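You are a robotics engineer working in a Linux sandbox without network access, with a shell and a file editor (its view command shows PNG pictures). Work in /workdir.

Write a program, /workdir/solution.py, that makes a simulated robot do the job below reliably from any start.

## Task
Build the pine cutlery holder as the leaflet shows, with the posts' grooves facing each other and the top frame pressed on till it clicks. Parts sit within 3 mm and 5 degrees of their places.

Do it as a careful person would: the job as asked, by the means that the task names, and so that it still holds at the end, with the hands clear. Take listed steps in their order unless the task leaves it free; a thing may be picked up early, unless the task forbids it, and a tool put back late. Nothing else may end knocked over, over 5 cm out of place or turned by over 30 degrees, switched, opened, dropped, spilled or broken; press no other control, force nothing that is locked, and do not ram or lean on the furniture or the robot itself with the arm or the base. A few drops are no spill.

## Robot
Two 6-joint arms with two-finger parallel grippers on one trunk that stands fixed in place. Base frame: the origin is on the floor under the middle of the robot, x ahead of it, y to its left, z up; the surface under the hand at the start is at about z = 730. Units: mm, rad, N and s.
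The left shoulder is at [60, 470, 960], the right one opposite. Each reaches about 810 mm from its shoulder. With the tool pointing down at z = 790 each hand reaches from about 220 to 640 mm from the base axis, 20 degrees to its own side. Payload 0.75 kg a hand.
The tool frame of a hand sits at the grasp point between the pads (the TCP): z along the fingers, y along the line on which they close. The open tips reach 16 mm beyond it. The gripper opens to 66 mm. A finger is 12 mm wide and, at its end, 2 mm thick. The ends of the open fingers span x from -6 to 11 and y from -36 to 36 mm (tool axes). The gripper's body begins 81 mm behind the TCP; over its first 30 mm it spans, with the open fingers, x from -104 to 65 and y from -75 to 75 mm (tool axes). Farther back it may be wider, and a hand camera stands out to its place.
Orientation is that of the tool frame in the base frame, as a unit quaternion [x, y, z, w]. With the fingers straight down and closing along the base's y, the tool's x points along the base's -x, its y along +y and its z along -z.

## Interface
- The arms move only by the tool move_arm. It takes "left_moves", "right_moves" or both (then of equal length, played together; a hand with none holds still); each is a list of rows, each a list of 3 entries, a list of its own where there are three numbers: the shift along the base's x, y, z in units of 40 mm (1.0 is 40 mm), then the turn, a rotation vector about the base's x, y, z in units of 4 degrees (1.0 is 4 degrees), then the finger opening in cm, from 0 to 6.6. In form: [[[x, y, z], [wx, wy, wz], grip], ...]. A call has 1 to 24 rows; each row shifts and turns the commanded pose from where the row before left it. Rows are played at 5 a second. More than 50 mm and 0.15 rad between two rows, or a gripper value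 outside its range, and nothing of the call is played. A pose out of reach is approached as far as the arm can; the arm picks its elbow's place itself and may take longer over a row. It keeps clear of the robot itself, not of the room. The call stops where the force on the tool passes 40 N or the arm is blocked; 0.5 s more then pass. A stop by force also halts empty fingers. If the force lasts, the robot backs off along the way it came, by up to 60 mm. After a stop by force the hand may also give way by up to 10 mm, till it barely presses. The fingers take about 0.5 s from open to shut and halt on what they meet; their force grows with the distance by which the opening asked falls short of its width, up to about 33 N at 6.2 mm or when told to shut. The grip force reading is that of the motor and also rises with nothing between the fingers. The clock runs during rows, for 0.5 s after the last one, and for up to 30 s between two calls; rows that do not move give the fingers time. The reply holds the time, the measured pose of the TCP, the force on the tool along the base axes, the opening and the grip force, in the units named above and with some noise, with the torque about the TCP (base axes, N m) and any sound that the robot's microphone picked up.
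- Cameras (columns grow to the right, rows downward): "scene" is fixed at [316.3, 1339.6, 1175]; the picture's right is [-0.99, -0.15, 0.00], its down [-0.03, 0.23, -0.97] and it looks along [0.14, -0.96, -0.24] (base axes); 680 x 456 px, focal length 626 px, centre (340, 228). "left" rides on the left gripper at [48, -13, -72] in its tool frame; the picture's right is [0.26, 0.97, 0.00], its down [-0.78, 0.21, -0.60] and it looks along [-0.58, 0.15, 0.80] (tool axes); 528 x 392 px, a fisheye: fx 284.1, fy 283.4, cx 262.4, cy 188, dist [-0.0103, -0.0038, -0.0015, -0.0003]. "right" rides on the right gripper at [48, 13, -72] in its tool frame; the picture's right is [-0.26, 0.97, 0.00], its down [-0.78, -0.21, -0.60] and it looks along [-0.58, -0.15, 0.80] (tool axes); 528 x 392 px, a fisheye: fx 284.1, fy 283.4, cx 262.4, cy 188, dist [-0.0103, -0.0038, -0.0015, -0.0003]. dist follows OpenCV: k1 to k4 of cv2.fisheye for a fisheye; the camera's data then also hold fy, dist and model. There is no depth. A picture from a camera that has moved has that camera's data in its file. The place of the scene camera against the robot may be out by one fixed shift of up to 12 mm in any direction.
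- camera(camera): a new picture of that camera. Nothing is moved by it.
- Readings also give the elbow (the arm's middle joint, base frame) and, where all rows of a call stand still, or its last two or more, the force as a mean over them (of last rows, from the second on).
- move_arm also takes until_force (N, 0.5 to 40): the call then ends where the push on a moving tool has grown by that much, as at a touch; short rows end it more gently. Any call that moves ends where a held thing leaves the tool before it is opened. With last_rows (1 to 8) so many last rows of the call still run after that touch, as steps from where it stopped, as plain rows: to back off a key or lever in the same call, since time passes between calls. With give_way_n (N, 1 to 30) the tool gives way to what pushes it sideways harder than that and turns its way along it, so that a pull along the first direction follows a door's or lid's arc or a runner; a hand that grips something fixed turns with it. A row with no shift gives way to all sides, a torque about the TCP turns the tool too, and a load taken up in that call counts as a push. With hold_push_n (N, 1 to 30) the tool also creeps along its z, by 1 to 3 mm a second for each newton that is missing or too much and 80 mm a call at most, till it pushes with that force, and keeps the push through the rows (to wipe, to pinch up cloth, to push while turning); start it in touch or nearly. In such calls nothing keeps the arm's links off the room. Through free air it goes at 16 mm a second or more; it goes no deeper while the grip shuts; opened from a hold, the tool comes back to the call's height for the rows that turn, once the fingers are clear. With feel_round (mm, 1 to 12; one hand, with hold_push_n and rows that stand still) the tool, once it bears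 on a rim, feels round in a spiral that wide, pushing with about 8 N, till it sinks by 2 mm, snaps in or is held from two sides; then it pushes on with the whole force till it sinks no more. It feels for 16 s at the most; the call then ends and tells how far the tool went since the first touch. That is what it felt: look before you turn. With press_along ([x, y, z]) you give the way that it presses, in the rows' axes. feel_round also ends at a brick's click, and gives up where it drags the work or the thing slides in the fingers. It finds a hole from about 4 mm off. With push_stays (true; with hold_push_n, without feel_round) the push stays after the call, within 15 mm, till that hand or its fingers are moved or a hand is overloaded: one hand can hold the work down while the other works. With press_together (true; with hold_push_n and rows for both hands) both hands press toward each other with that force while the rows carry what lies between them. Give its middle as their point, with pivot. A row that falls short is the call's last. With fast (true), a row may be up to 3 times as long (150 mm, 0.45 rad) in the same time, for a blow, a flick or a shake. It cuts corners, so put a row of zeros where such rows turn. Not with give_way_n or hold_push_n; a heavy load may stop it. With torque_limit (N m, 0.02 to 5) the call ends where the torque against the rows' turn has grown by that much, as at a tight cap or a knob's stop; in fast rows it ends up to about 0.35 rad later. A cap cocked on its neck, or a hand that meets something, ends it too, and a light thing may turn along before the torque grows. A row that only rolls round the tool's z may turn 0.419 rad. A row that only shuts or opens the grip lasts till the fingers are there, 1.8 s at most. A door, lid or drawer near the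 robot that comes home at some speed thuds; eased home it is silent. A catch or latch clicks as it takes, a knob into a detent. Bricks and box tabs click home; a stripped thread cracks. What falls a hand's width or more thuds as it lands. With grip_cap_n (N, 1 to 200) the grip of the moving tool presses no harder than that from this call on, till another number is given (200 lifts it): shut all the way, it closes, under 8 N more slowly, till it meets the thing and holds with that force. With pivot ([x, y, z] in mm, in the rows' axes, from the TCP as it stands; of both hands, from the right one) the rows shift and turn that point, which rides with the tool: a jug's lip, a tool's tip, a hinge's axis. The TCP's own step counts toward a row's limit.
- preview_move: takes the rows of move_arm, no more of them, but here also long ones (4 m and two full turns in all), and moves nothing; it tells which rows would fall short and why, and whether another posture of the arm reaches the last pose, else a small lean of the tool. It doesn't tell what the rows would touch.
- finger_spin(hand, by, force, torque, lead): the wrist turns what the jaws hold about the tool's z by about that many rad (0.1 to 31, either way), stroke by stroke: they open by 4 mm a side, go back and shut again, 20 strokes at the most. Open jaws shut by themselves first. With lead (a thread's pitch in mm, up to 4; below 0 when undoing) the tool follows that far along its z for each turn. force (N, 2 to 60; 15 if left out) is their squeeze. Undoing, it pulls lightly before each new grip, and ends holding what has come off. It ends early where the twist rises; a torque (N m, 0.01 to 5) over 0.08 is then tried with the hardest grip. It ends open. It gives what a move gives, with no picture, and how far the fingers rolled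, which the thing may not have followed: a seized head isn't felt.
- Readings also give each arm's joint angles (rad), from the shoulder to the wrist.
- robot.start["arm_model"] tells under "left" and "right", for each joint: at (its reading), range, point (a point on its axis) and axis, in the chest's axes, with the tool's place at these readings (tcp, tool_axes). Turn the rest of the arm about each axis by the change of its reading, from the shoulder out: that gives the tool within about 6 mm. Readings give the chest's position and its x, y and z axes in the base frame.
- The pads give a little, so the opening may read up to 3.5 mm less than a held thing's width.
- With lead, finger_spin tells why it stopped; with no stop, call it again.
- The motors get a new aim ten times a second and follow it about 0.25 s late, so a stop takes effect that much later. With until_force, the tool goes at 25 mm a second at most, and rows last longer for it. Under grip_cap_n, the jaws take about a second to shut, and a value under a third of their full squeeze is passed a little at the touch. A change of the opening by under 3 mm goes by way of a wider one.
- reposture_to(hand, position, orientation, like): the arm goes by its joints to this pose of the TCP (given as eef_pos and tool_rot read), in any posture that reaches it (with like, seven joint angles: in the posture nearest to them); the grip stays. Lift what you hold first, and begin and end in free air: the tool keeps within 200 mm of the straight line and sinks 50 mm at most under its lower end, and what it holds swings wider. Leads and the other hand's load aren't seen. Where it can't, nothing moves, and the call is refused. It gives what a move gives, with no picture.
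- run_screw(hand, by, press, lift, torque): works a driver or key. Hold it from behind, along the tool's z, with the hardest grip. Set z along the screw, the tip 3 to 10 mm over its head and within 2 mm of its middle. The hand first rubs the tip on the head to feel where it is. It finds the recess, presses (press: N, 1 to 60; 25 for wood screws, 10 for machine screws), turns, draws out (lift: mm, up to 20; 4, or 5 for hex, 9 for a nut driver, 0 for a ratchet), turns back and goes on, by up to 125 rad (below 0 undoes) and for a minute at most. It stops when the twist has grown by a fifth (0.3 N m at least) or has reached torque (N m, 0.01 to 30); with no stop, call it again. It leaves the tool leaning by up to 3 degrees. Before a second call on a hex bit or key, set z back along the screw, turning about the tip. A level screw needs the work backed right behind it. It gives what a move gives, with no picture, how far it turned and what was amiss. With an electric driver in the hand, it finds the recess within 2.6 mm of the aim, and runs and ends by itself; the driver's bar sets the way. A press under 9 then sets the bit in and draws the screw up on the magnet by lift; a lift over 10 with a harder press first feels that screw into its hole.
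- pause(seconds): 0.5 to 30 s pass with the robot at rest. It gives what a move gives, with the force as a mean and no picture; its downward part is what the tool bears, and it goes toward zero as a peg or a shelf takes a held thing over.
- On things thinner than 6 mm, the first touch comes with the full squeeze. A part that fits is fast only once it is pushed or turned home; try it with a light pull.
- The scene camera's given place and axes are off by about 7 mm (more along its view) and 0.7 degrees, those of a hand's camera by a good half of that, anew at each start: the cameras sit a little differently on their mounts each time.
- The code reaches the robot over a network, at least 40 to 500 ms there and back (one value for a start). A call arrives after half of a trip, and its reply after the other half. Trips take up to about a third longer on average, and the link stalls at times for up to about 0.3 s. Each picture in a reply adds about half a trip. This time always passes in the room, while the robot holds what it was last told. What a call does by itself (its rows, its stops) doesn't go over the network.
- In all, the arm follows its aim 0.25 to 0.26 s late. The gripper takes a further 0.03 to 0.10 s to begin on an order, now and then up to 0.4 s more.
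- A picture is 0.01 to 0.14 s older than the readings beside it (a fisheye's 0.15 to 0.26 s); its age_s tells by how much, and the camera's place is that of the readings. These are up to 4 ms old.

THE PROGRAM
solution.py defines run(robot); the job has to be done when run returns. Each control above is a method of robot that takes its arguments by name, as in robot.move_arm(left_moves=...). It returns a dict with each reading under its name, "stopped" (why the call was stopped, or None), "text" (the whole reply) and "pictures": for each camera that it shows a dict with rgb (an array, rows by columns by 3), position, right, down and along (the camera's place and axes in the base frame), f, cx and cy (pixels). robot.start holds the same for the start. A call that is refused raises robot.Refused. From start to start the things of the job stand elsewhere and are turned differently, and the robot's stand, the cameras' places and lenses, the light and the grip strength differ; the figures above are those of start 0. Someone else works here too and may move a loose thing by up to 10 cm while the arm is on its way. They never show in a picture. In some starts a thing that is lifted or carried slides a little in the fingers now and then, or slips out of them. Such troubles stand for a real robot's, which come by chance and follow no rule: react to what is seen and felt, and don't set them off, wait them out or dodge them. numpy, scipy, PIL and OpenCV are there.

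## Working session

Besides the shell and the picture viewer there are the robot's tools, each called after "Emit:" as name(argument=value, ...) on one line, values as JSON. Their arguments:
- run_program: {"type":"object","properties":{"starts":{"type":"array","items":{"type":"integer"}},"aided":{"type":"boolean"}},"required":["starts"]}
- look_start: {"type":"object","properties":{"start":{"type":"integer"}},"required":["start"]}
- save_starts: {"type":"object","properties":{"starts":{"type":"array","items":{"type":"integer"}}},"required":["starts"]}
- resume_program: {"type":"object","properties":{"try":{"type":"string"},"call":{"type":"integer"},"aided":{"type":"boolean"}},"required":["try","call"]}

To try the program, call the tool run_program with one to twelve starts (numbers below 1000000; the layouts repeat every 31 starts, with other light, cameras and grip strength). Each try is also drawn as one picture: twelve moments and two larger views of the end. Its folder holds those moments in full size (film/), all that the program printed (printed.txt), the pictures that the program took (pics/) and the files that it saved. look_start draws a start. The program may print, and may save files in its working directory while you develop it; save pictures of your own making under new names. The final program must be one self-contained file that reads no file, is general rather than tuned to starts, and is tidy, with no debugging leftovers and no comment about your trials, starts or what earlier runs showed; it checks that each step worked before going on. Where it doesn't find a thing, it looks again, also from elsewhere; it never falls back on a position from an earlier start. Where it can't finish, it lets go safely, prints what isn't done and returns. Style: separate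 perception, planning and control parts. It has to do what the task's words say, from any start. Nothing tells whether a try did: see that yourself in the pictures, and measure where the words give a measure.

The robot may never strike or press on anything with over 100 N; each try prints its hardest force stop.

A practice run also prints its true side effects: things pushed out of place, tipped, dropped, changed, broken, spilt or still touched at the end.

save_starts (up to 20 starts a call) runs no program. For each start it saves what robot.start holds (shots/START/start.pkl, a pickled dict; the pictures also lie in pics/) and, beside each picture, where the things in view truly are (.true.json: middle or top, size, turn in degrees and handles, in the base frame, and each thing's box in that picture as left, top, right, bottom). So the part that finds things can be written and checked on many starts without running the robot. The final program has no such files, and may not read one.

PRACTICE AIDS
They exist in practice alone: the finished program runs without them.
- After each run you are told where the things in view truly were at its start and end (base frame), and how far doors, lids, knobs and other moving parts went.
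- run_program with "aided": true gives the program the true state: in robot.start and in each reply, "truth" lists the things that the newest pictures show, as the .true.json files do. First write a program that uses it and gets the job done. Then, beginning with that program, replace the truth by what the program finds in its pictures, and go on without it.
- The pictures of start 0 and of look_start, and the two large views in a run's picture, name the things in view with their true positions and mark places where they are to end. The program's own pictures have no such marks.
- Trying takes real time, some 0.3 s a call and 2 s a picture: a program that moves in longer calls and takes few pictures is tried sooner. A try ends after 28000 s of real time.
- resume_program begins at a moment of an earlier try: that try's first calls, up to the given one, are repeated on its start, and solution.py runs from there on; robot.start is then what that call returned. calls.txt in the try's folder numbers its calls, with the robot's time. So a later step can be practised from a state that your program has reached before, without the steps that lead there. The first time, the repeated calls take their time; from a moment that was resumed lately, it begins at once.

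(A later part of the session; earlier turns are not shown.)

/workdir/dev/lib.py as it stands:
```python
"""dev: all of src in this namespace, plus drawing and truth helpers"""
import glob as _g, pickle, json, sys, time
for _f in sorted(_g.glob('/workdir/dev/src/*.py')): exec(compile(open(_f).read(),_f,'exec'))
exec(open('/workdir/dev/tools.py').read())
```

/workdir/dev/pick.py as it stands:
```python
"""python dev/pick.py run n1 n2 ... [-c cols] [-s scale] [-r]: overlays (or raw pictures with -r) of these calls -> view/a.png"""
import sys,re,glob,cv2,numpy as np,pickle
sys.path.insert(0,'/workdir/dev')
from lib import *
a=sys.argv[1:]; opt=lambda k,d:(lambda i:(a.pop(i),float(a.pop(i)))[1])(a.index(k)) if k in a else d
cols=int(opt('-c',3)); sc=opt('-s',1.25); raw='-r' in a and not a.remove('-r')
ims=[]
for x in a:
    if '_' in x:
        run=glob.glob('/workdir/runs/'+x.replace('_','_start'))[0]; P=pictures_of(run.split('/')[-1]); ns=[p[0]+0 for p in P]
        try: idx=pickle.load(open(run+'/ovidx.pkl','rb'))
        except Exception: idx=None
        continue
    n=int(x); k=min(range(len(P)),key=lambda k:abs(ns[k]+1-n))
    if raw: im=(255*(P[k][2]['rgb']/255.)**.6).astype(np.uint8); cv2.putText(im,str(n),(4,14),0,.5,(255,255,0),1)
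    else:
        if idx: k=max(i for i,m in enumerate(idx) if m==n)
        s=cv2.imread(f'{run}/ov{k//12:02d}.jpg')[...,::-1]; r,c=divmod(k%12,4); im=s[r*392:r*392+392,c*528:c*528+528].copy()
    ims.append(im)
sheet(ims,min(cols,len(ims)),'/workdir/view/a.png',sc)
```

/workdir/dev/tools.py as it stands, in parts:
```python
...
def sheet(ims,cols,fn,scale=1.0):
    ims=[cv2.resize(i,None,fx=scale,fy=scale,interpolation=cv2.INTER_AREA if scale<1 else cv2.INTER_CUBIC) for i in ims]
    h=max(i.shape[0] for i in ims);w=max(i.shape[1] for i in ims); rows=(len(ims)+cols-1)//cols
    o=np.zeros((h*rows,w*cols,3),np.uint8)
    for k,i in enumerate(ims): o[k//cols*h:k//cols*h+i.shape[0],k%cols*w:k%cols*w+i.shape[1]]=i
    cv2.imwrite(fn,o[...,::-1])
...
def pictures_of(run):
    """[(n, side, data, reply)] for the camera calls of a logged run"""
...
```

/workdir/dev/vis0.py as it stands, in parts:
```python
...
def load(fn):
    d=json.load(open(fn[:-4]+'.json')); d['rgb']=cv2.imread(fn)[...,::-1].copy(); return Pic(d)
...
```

View /workdir/view/a.png

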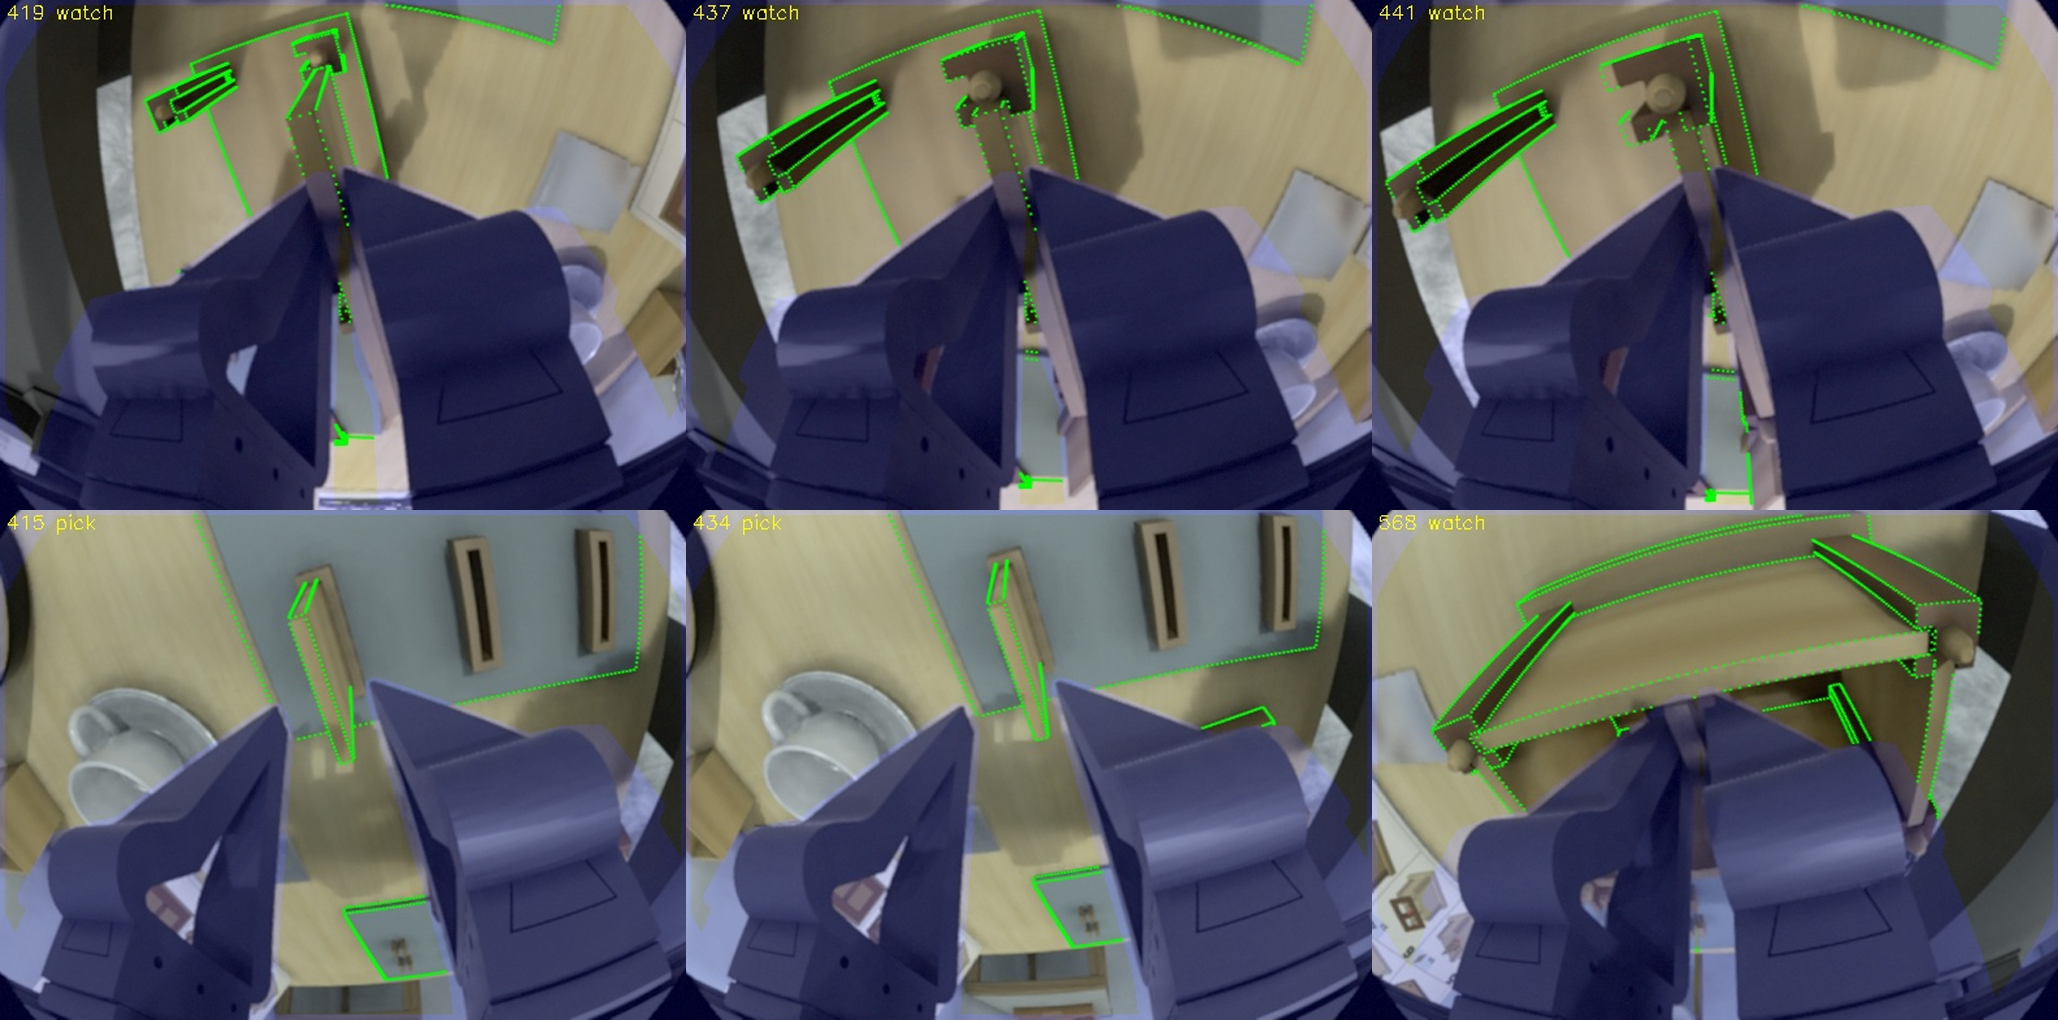

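```bash
cd /workdir; awk -F'[][ ]' '$2>=425 && $2<=450' runs/024_start127/detail.txt | cut -c1-250; echo; awk -F'[][ ]' '$2>=60 && $2<=150' runs/024_start134/detail.txt | grep -v "  dab\|lower"| cut -c1-190; echo; cat runs/024_start150/printed.txt | cut -c1-700;  awk -F'[][ ]' '$2>=18 && $2<=190' runs/024_start150/detail.txt | grep -v "  dab\|lower\|look pick\|carry_over\|enter"| cut -c1-190 | head -50
```

```text
[426 t701]   push_home dz -20.0 h 31.5 seen -0.55 -0.14 31.44 0.06 0.10 0.06 | read 0.1 -0.3 31.5 | held -0.44 -1.56 1.30 0.05 2.05 -0.72 | F [1. 1. 2.] 0.92 0.81
[428 t704]   push_home dz -20.0 h 10.0 seen -0.03 0.50 9.91 0.11 0.21 0.14 | read 0.2 0.8 10.1 | held -0.50 -1.60 1.30 0.06 1.98 -0.71 | F [0. 0. 2.] 0.88 0.85
[430 t706]   push_home dz -13.5 h -0.1 seen -0.96 0.13 -0.40 0.12 0.64 0.33 | read -0.5 0.3 -0.2 | held -0.37 -1.60 1.40 0.06 1.60 -0.69 | F [0. 0. 7.] 0.41 0.86
[432 t708]   push_home dz -3.5 h -0.2 seen -1.24 -0.55 -0.60 -0.07 0.65 0.40 | read -1.7 -0.8 -0.4 | held -0.38 -1.59 1.54 0.06 1.78 -0.70 | F [ 1.  2. 11.] 0.41 0.87
[436 t714] look release ov14 base:19/0.95/0.65
[436 t714] fitted divider dabs 3 blocked 0 final 0.38 0.55 0.08 -0.14 0.30 0.51 part 9:34/0.97/0.96
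[436 t714] == top frame right top frame lean 0 at [ 0.  2. 23.] slot [0. 0.] cost 0.0
[439 t722] look pick ov14 top frame:139/0.84/0.89
[441 t725] look pick ov14 top frame:123/0.72/0.79
[442 t727] shut 10.7 33.1
[444 t729] look pick ov14 top frame:105/0.73/0.90
[445 t729]    ! stopped in row 6 (right hand): the held thing left the tool; the commanded pose is now the measured one ['stopped in row 6 (right hand): the held thing left the tool; the commanded pose is now the measured one']
[445 t732] Setback: the right arm's move ended early: stopped in row 6 (right hand): the held thing left the tool; the commanded pose is now the measured one.
[450 t743] locate post board True 404.69 306.11 729.64 -0.01 0.00 -86.35 post board:86/0.98/0.99

[66 t124]    blocked [-0.29  0.86  0.  ]
[68 t127]   enter  h 16.7 seen 0.49 -0.99 16.70 -0.14 0.22 0.47 | read -0.5 -1.1 16.4 | held -1.19 1.73 1.54 0.46 0.78 0.30 | F [ 1. -2.  3.] 0.79 0.75
[86 t150]   push_home dz -8.0 h 1.3 seen -0.36 -0.02 1.31 0.04 0.61 0.66 | read -0.2 0.0 1.3 | held -1.35 1.73 2.23 0.41 2.00 0.29 | F [ 2. -4.  5.] 0.76 0.72
[88 t152]   push_home dz -4.8 h 0.9 seen -0.12 0.35 0.89 0.12 0.75 0.71 | read 0.4 0.7 1.4 | held -1.22 1.68 2.48 0.48 2.41 0.26 | F [ 0. -2.  8.] 0.75 0.74
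[92 t156] look release ov2 base:108/0.68/0.99
[92 t156] fitted corner post dabs 15 blocked 1 final 0.07 -0.03 -0.26 0.09 -0.03 0.22 part 2:61/0.82/0.92
[92 t156] == corner post right part 2 lean 0 at [ 0.  2. 86.] slot [-62.  37.] cost 0.5
[92 t156] == slide (385,-108,-6) -> (253,-60,-6)
[98 t172] look pick ov2 base:107/0.95/0.95
[100 t175] look pick ov2 base:104/0.95/0.94
[101 t176] shut 17.1 33.2
[103 t178] look pick ov2 part 2:42/0.79/0.79
[105 t183] Setback: the part 2 is not where it should be.
[112 t202] locate post board False
[115 t207] locate post board True 307.76 150.01 730.32 0.11 -0.06 -92.38 post board:76/0.42/0.83
[119 t218] locate panel board False
[121 t222] locate panel board True 313.91 -330.31 729.87 0.01 0.01 -90.12 panel board:61/0.85/0.88
[123 t227] locate top frame True 416.28 -403.17 739.21 0.92 1.24 -16.62 top frame:121/0.95/0.66
[125 t232] locate base True 268.21 -67.22 730.04 0.02 -0.00 -4.95 base:72/0.57/0.80
[125 t232] == corner post right part 2 lean 0 at [ 0.  2. 86.] slot [-62.  37.] cost 0.5
[128 t240]   carry_over  h 44.6 seen 0.81 -20.31 44.62 -0.73 -1.04 -3.51 | read 0.7 -1.7 43.5 | held -0.85 -0.01 -0.27 -0.12 0.08 0.35 | F [-1. -3.  1.] 0.87 0.42
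[130 t242] Setback: the base is not where it should be.
[137 t260] locate post board False
[140 t265] locate post board True 310.26 152.20 730.26 0.12 -0.10 -91.93 post board:77/0.40/0.82
[144 t276] locate panel board False
[146 t280] locate panel board False
[148 t286] locate panel board True 393.75 -333.75 730.07 0.01 0.03 -90.01 panel board:49/0.43/0.95
[150 t292] locate top frame True 419.90 -404.51 742.47 1.12 0.89 -16.20 top frame:122/0.93/0.69

[929 t1460]  Pl30 <24:base is not where it was.> cl0:9 cl10:11 cl0:2 [Sl0c] <257:corner post stuck on its way down.> <289:corner post stuck on its way down.> <324:corner post stuck on its way down.> <361:corner post stuck on its way down.> <403:corner post stuck on its way down.> <483:corner post stuck on its way down.> <522:corner post stuck on its way down.> <561:corner post stuck on its way down.> <602:corner post stuck on its way down.> <670:corner post stuck on its way down.> <721:corner post stuck on its way down.> cl5:9 <906:wide panel stuck on its way down.> !thud <927:base is not where it should be.> | cpu 143s
[18 t31] locate post board True 363.26 285.59 729.94 0.02 0.01 -78.74 post board:78/0.90/0.99
[21 t37] locate base True 471.41 14.57 730.44 -0.00 -0.09 -89.17 base:143/0.90/0.98
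[21 t37] == push left 30 at [ 0. 55.] (471,15,-89) -> (381,13,-89)
[22 t40] shut 0.0 25.7
[24 t45] look push_base ov0 base:37/0.05/0.00 post board:0/0.00/0.00 panel board:0/0.00/0.00
[24 t45] Setback: the base is not where it was.
[30 t58] locate post board True 375.37 292.83 730.22 -0.04 -0.35 -76.13 post board:73/0.89/0.99
[34 t67] locate panel board True 355.75 -235.18 729.73 -0.07 -0.03 -90.55 panel board:79/0.96/0.92
[37 t71] locate top frame True 311.09 -278.51 737.52 -0.17 -0.04 -18.88 top frame:179/0.85/0.75
[41 t82] locate base True 404.63 21.85 730.43 -0.06 -0.04 -89.66 base:140/0.86/0.83
[41 t82] == corner post left part 2 lean 0 at [ 0.  2. 86.] slot [-62.  37.] cost 0.1
[46 t93] shut 17.2 33.1
[76 t138]   push_home dz -8.0 h 3.2 seen -0.29 0.06 3.17 -0.01 0.41 0.01 | read -0.2 0.1 3.1 | held -0.15 0.41 1.44 -0.03 0.57 0.14 | F [ 1. -2.  2.] 0.81 0.96
[78 t140]   push_home dz -6.7 h -0.9 seen -0.40 0.29 -0.86 0.03 0.31 -0.18 | read -0.4 -0.1 -0.9 | held -0.16 0.42 1.37 -0.01 0.44 0.15 | F [-1.  0.  8.] 0.74 0.94
[80 t141]   push_home dz -3.5 h -0.6 seen -0.61 1.13 -0.58 0.29 0.10 -0.11 | read -1.5 1.1 -1.1 | held -0.08 0.45 0.92 0.37 0.35 0.08 | F [ 1. -2. 12.] 0.71 0.92
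[84 t146] look release ov2 base:89/0.96/0.96
[84 t146] fitted corner post dabs 9 blocked 0 final -0.41 -0.05 -0.11 -0.15 -0.24 -1.01 part 2:92/0.95/0.80
[84 t146] == corner post left part 4 lean 10 at [-0. -2. 86.] slot [ 62. -37.] cost 0.2
[89 t156] shut 17.0 32.7
[126 t209]   push_home dz -8.0 h 2.2 seen 0.41 -0.75 2.16 -0.67 -0.46 0.12 | read 0.2 -0.7 2.2 | held -1.14 0.30 0.63 0.96 0.69 0.15 | F [ 0. -2.  3.] 0.91 0.98
[128 t210]   push_home dz -5.7 h -1.1 seen 0.50 -0.90 -1.10 -0.70 -0.49 0.12 | read 0.6 -0.7 -1.2 | held -1.12 0.30 0.62 0.94 0.68 0.16 | F [ 1. -2.  7.] 0.92 0.98
[130 t211]   push_home dz -3.5 h -1.0 seen 0.73 -1.70 -0.99 -0.96 -0.56 0.10 | read 0.6 -1.8 -1.2 | held -1.16 0.31 0.45 0.93 0.66 0.17 | F [0. 0. 8.] 0.92 1.00
[132 t213]   push_home dz -3.5 h -0.9 seen 0.98 -2.03 -0.93 -0.57 -0.63 0.16 | read 1.2 -3.2 -1.0 | held -1.19 0.30 0.31 0.99 1.37 0.15 | F [-1.  2. 12.] 0.86 0.98
[136 t217] look release ov3 base:42/0.90/1.00
[136 t217] fitted corner post dabs 11 blocked 0 final 0.18 -0.09 -0.36 -0.42 0.27 0.23 part 4:96/0.91/0.86
[136 t217] == corner post left part 1 lean 0 at [ 2.  0. 86.] slot [-62. -37.] cost 0.0
[143 t231] shut 17.0 33.0
[164 t258]   push_home dz -8.0 h 0.8 seen -0.01 0.16 0.83 -0.24 0.07 -0.21 | read 0.0 0.4 1.0 | held -1.28 0.24 4.47 0.26 0.43 0.47 | F [ 0. -2.  2.] 0.98 0.89
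[166 t259]   push_home dz -4.0 h -0.7 seen 0.18 0.14 -0.71 -0.19 -0.17 -0.26 | read -0.1 0.2 -0.8 | held -1.29 0.24 4.45 0.25 0.28 0.48 | F [ 2. -2.  8.] 0.94 0.88
[168 t260]   push_home dz -3.5 h -0.6 seen 0.59 0.50 -0.60 -0.19 -0.20 -0.33 | read 0.6 0.6 -0.7 | held -1.34 0.23 4.38 0.30 0.33 0.51 | F [-1.  1. 12.] 0.92 0.88
[172 t265] look release ov4 base:89/0.94/0.93
[172 t265] fitted corner post dabs 2 blocked 0 final -0.13 0.05 -0.12 -0.26 0.07 -0.15 part 1:67/0.94/0.89
[172 t265] == corner post left part 2 lean 0 at [ 2.  0. 86.] slot [-62.  37.] cost 0.5
[172 t265] == slide (404,28,-89) -> (284,20,-77)
[178 t277] shut 17.2 32.8
[183 t286]   slide_base  h -0.6 seen 0.12 -0.21 -0.59 -0.12 -0.06 -2.43 | read 0.0 0.1 -0.3 | held -0.01 0.17 1.49 -0.08 0.04 -0.37 | F [ 4. -4. -1.] 0.89 0.91
[185 t288]   slide_base  h 1.8 seen 0.16 -0.15 1.77 -0.23 -0.11 -0.60 | read 1.0 -0.9 1.9 | held -0.04 0.20 1.58 -0.08 0.14 -0.41 | F [-0.  1. -2.] 0.91 0.93
[187 t290]   push_home dz -5.3 h 2.0 seen 0.17 0.07 1.97 0.10 -0.02 0.18 | read -0.5 1.7 1.9 | held -0.04 0.22 1.57 -0.06 0.13 -0.46 | F [-1.  1.  1.] 0.93 0.94
[189 t291]   push_home dz -4.0 h 0.7 seen 0.14 0.11 0.73 0.37 0.25 0.75 | read -0.3 1.8 0.7 | held -0.08 0.21 1.64 -0.05 0.16 -0.44 | F [-2.  2.  2.] 0.95 0.94
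```

```bash
cd /workdir; awk -F'[][ ]' '$2>=190 && $2<=290' runs/024_start150/detail.txt | grep -v "  dab\|look pick"| cut -c1-190 | tail -42; python dev/pick.py 024_127 441 444 024_134 103 105 024_150 253 257 -s 1.3
```

```text
[195 t297] slid to (291,23,-74) final -0.12 -0.19 -0.09 0.11 -0.13 -0.45
[195 t297] == corner post left part 3 lean 5 at [-2.  0. 86.] slot [62. 37.] cost 0.1
[203 t314] shut 16.9 33.3
[208 t325]   carry_over  h 42.0 seen -2.52 -0.68 42.00 0.59 0.31 0.15 | read -0.9 -0.6 41.9 | held -0.12 1.11 0.07 -1.19 0.89 -4.40 | F [ 2. -4.  0.] 0.66 0.85
[210 t328]   carry_over  h 21.3 seen -0.60 -1.70 21.29 -0.12 -0.15 -0.29 | read -0.8 -1.6 21.9 | held -0.29 1.15 0.40 -1.16 1.17 -4.27 | F [-2.  2.  1.] 0.70 0.83
[212 t331]   enter  h 18.7 seen -0.65 0.95 18.71 -0.08 -0.24 0.03 | read -0.2 0.7 18.5 | held -0.39 1.18 0.65 -1.13 1.32 -4.19 | F [ 1. -2.  3.] 0.69 0.83
[217 t340]   lower dz -2.2 h 12.9 seen 0.95 0.24 12.93 0.48 -1.27 -0.25 | read 0.5 -0.2 14.6 | held -1.48 1.64 2.48 -0.63 2.38 -4.06 | F [-1. -1.  3.] 0.71 0.82
[219 t341]   lower dz -2.0 h 10.4 seen 1.70 0.19 10.40 0.61 -1.26 -0.09 | read 1.4 0.8 10.7 | held -1.55 1.65 2.52 -0.64 2.32 -4.03 | F [ 0. -2.  3.] 0.72 0.79
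[221 t342]   lower dz -2.0 h 9.9 seen 1.03 -0.13 9.93 0.53 -1.18 -0.01 | read 1.1 -0.2 10.0 | held -1.57 1.66 2.56 -0.64 2.35 -4.04 | F [ 0. -2.  4.] 0.73 0.80
[223 t344]   lower dz -2.0 h 9.7 seen 0.79 -0.01 9.66 0.46 -1.07 -0.06 | read 0.8 -0.3 9.4 | held -1.58 1.66 2.59 -0.64 2.36 -4.03 | F [-2.  2.  3.] 0.74 0.79
[223 t344]    blocked [ 0.38  0.09 -0.  ]
[225 t347]   enter  h 15.6 seen -3.48 -0.41 15.55 0.63 1.48 -0.04 | read -0.2 -1.0 16.3 | held -1.25 1.62 3.43 -0.20 0.93 -4.12 | F [ 1. -2.  2.] 0.70 0.82
[228 t351]   lower dz -2.0 h 11.0 seen 0.36 0.63 11.02 0.42 -0.51 0.03 | read 0.4 0.4 13.1 | held -0.95 1.64 5.31 0.02 1.07 -4.23 | F [-1.  1.  2.] 0.66 0.79
[230 t352]   lower dz -2.0 h 10.1 seen -0.19 0.31 10.13 0.48 -0.69 0.05 | read -0.4 0.3 10.6 | held -1.11 1.70 5.64 0.07 1.39 -4.29 | F [ 2. -2.  2.] 0.67 0.81
[232 t354]   lower dz -2.0 h 9.7 seen -0.33 0.30 9.74 0.49 -0.80 0.08 | read -0.3 0.2 9.9 | held -1.17 1.73 5.82 0.10 1.50 -4.34 | F [ 2. -5.  7.] 0.67 0.81
[232 t354]    blocked [-0.55  0.31  0.  ]
[234 t357]   enter  h 14.2 seen -0.72 0.44 14.18 0.45 -0.44 0.72 | read 0.0 0.7 14.0 | held -1.28 1.75 5.77 0.12 1.10 -4.34 | F [ 1. -2.  0.] 0.68 0.77
[237 t361]   lower dz -2.0 h 11.0 seen 1.60 -0.23 11.02 0.70 -0.57 0.64 | read 1.4 -0.5 12.8 | held -0.87 1.75 7.72 0.17 0.97 -4.42 | F [-2.  2.  2.] 0.66 0.75
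[239 t363]   lower dz -2.0 h 10.0 seen 1.01 -0.66 10.01 0.66 -0.49 0.67 | read 0.7 -0.6 10.5 | held -1.00 1.79 8.00 0.18 1.12 -4.43 | F [ 0. -2.  4.] 0.63 0.77
[241 t364]   lower dz -2.0 h 9.7 seen 0.87 -0.66 9.75 0.67 -0.67 0.67 | read 0.7 -0.8 9.9 | held -1.07 1.81 8.13 0.20 1.30 -4.43 | F [ 2. -4.  7.] 0.66 0.81
[241 t364]    blocked [ 0.45 -0.58  0.01]
[243 t368]   enter  h 15.2 seen -2.54 1.37 15.25 -0.15 0.63 0.23 | read 0.2 1.4 15.0 | held -1.27 1.84 8.15 0.21 0.49 -4.46 | F [-0. -2.  2.] 0.67 0.75
[249 t380]   lower dz -2.4 h 16.1 seen -0.62 0.17 16.06 -0.18 0.99 0.14 | read -0.3 0.1 16.2 | held -1.27 1.85 8.20 0.21 0.21 -4.45 | F [ 1. -1.  3.] 0.66 0.78
[251 t381]   lower dz -2.0 h 12.4 seen 0.50 0.25 12.37 -0.15 0.50 0.09 | read 0.2 0.2 12.7 | held -1.26 1.87 8.39 0.21 0.44 -4.46 | F [-1.  1.  2.] 0.69 0.79
[253 t382]   lower dz -2.0 h 11.3 seen -1.10 -0.15 11.30 -0.10 0.96 0.06 | read -0.4 -0.1 11.5 | held -1.35 1.88 8.41 0.21 0.13 -4.46 | F [-0. -2.  2.] 0.67 0.76
[255 t384]   lower dz -2.0 h 8.8 seen -0.52 -0.17 8.80 -0.14 0.67 -0.04 | read -0.6 -0.3 9.0 | held -1.34 1.89 8.48 0.20 0.25 -4.45 | F [-0.  0.  2.] 0.69 0.74
[257 t386]   push_home dz -8.0 h 7.6 seen -1.04 -1.04 7.58 -0.29 -0.28 0.13 | read -3.7 -1.3 7.6 | held -1.23 1.86 8.47 0.20 1.95 -4.48 | F [ 2. -3.  9.] 0.63 0.76
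[257 t386] Setback: the corner post stuck on its way down.
[262 t399] locate post board True 370.17 292.35 730.40 -0.02 -0.01 -75.06 post board:87/0.84/0.96
[266 t408] locate panel board True 356.07 -235.25 729.32 -0.05 -0.06 -90.08 panel board:79/0.96/0.91
[269 t412] locate top frame True 310.68 -278.86 737.69 -0.61 0.24 -18.48 top frame:232/0.91/0.76
[272 t422] locate base True 289.13 23.51 730.38 -0.01 0.01 -70.51 base:43/0.47/0.85
[272 t422] == corner post left part 3 lean 5 at [-2.  0. 86.] slot [62. 37.] cost 0.1
[274 t429]   carry_over  h 44.9 seen -1.55 -3.29 44.85 -0.02 0.35 3.49 | read -0.8 2.5 41.9 | held -1.26 1.89 8.18 0.16 1.84 -4.46 | F [-1.  0.  1.] 0.67 0.86
[276 t431]   carry_over  h 19.0 seen 1.75 -1.29 19.02 0.00 -0.23 0.26 | read 2.2 -1.2 18.9 | held -1.25 1.89 8.07 0.16 1.76 -4.45 | F [-2.  5.  1.] 0.69 0.77
[278 t434]   enter  h 19.6 seen -0.26 1.32 19.61 0.10 0.12 0.06 | read -0.6 1.4 19.6 | held -1.20 1.88 8.09 0.16 1.91 -4.44 | F [ 0. -1.  2.] 0.67 0.77
[281 t439]   lower dz -4.7 h 14.5 seen -0.35 0.02 14.49 0.12 0.31 -0.17 | read -0.6 0.1 14.6 | held -1.22 1.88 8.06 0.16 1.86 -4.43 | F [-0. -2.  2.] 0.68 0.78
[283 t440]   lower dz -2.0 h 12.2 seen 0.29 -0.25 12.19 0.03 -0.12 -0.13 | read -0.4 -0.4 12.4 | held -1.15 1.87 8.14 0.16 2.19 -4.43 | F [-0.  1.  2.] 0.65 0.78
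[285 t442]   lower dz -2.0 h 10.4 seen -0.08 -0.43 10.40 0.04 -0.29 -0.08 | read -0.0 -0.4 10.5 | held -1.13 1.87 8.21 0.17 2.36 -4.44 | F [ 1. -2.  3.] 0.66 0.80
[287 t444]   lower dz -2.0 h 8.8 seen 0.01 -0.48 8.79 0.08 -0.19 0.01 | read -0.1 -0.5 8.8 | held -1.12 1.86 8.26 0.18 2.43 -4.45 | F [ 0. -2.  3.] 0.65 0.76
[289 t446]   push_home dz -8.0 h 7.8 seen -1.03 -0.85 7.78 -0.04 -0.51 -0.06 | read -3.0 -1.2 7.6 | held -1.11 1.84 8.22 0.21 3.34 -4.47 | F [ 1. -3. 12.] 0.68 0.76
[289 t446] Setback: the corner post stuck on its way down.
```

View /workdir/view/a.png

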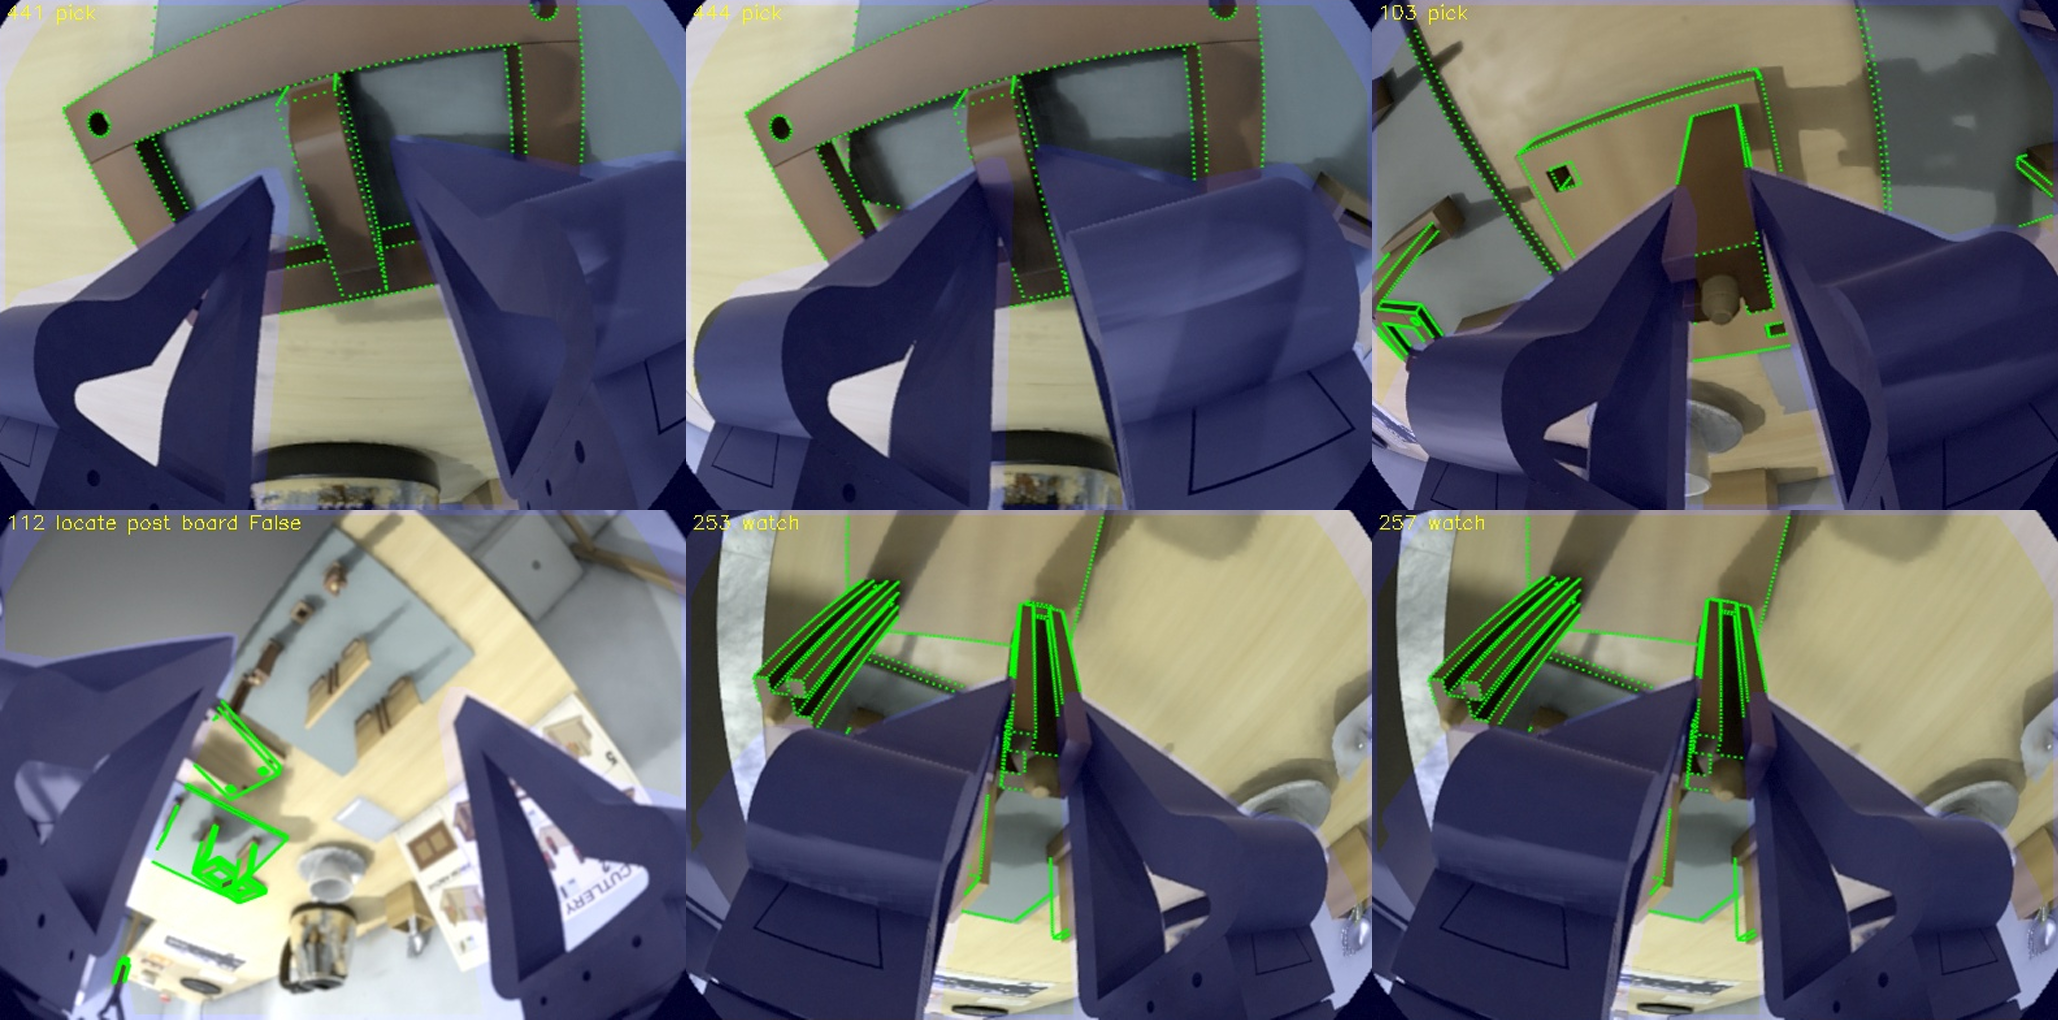

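```bash
cd /workdir; cat > dev/crop.py <<'EOF'
"""python dev/crop.py x0,y0,x1,y1 scale run n1 n2 ...: raw and overlay crops -> view/a.png"""
import sys; sys.path.insert(0,'/workdir/dev')
from lib import *
import glob
x0,y0,x1,y1=map(int,sys.argv[1].split(',')); sc=float(sys.argv[2]); top=[];bot=[]
for x in sys.argv[3:]:
    if '_' in x:
        run=glob.glob('/workdir/runs/'+x.replace('_','_start'))[0]; P=pictures_of(run.split('/')[-1]); ns=[p[0] for p in P]
        try: idx=pickle.load(open(run+'/ovidx.pkl','rb'))
        except Exception: idx=None
        continue
    n=int(x); k=min(range(len(P)),key=lambda k:abs(ns[k]+1-n))
    im=(255*(P[k][2]['rgb']/255.)**.5).astype(np.uint8)[y0:y1,x0:x1].copy(); cv2.putText(im,str(n),(2,10),0,.35,(255,255,0),1); top.append(im)
    if idx and n in idx: k=max(i for i,m in enumerate(idx) if m==n)
    s=cv2.imread(f'{run}/ov{k//12:02d}.jpg')[...,::-1]; r,c=divmod(k%12,4); bot.append(s[r*392:r*392+392,c*528:c*528+528][y0:y1,x0:x1].copy())
sheet(top+bot,len(top),'/workdir/view/a.png',sc)
EOF
python dev/crop.py 220,40,340,240 3 024_150 205 212 223 241 257
```

```text
(no output)
```

View /workdir/view/a.png

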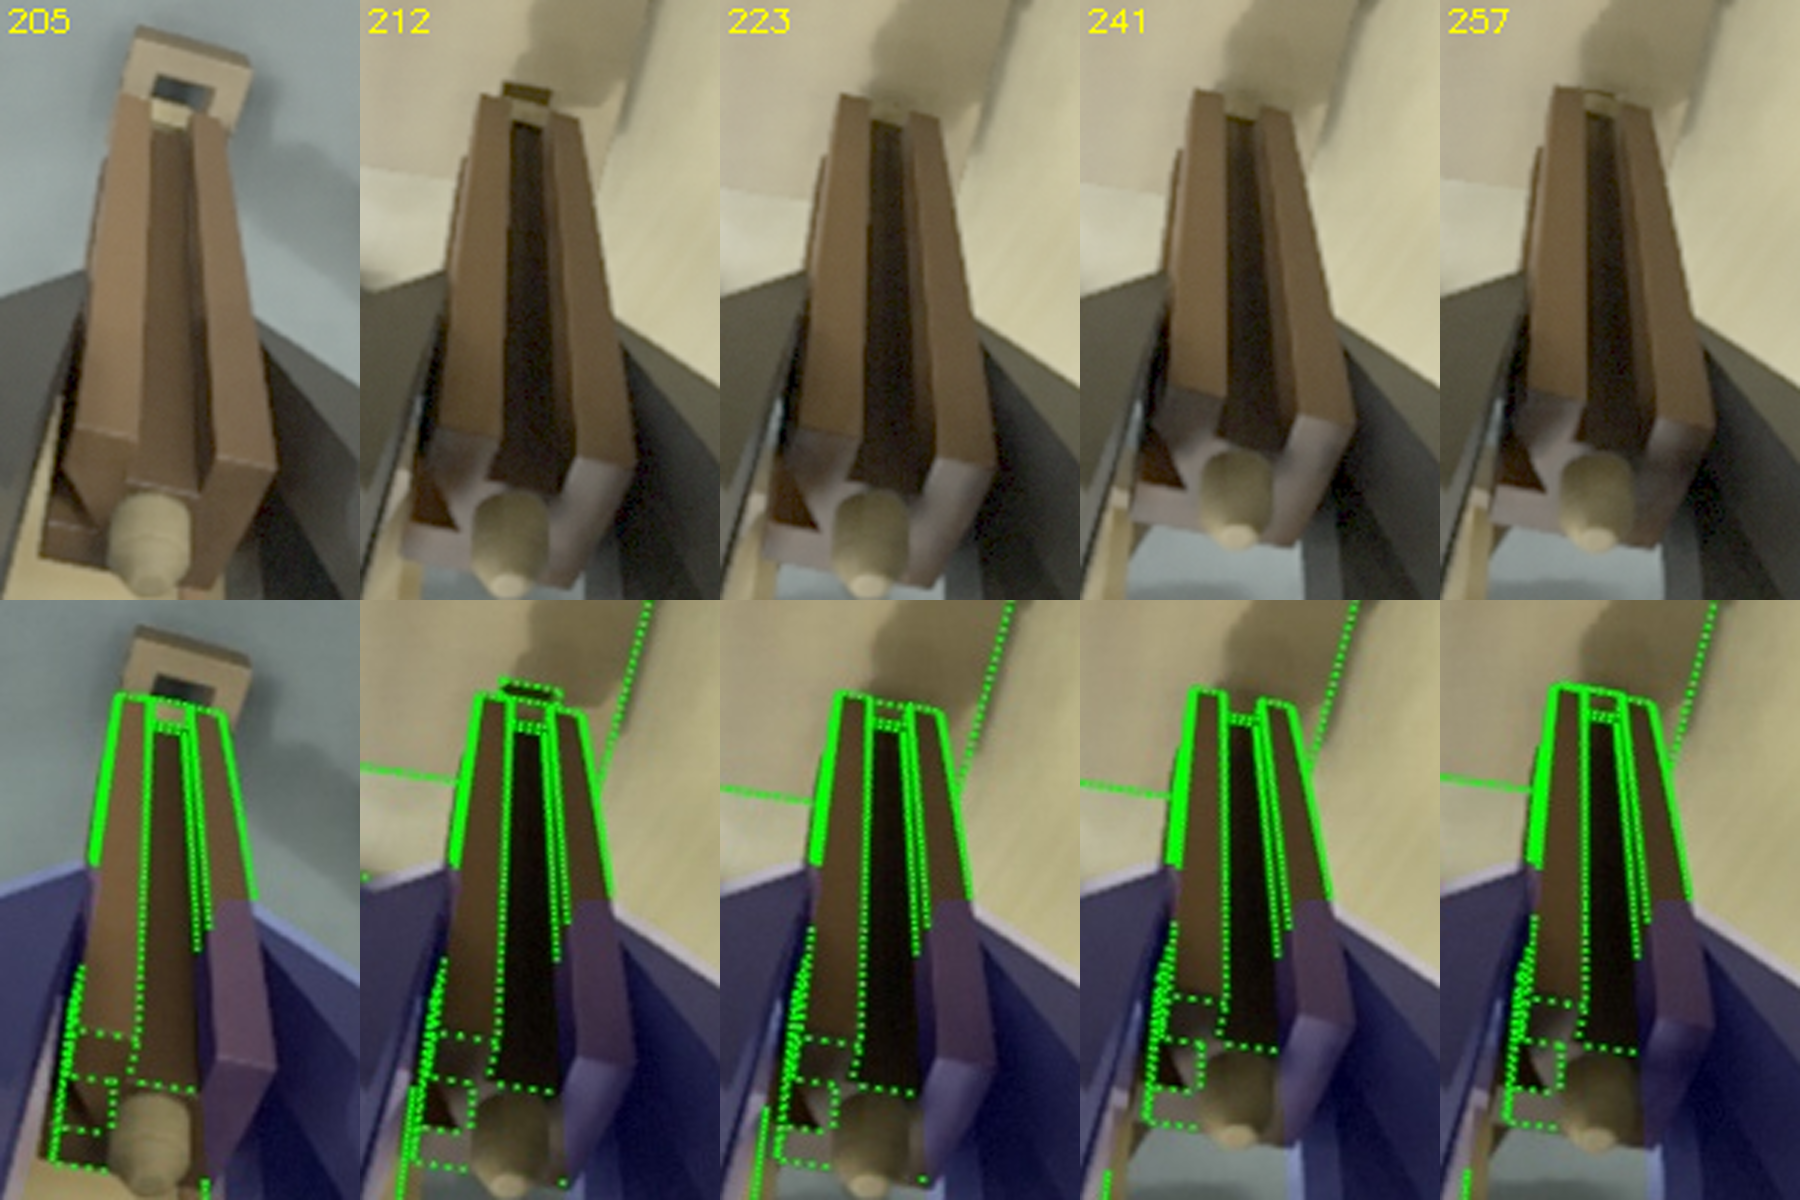

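```bash
cd /workdir; python dev/crop.py 190,20,340,340 2.2 024_142 533 536 538 547 562 568
```

```text
(no output)
```

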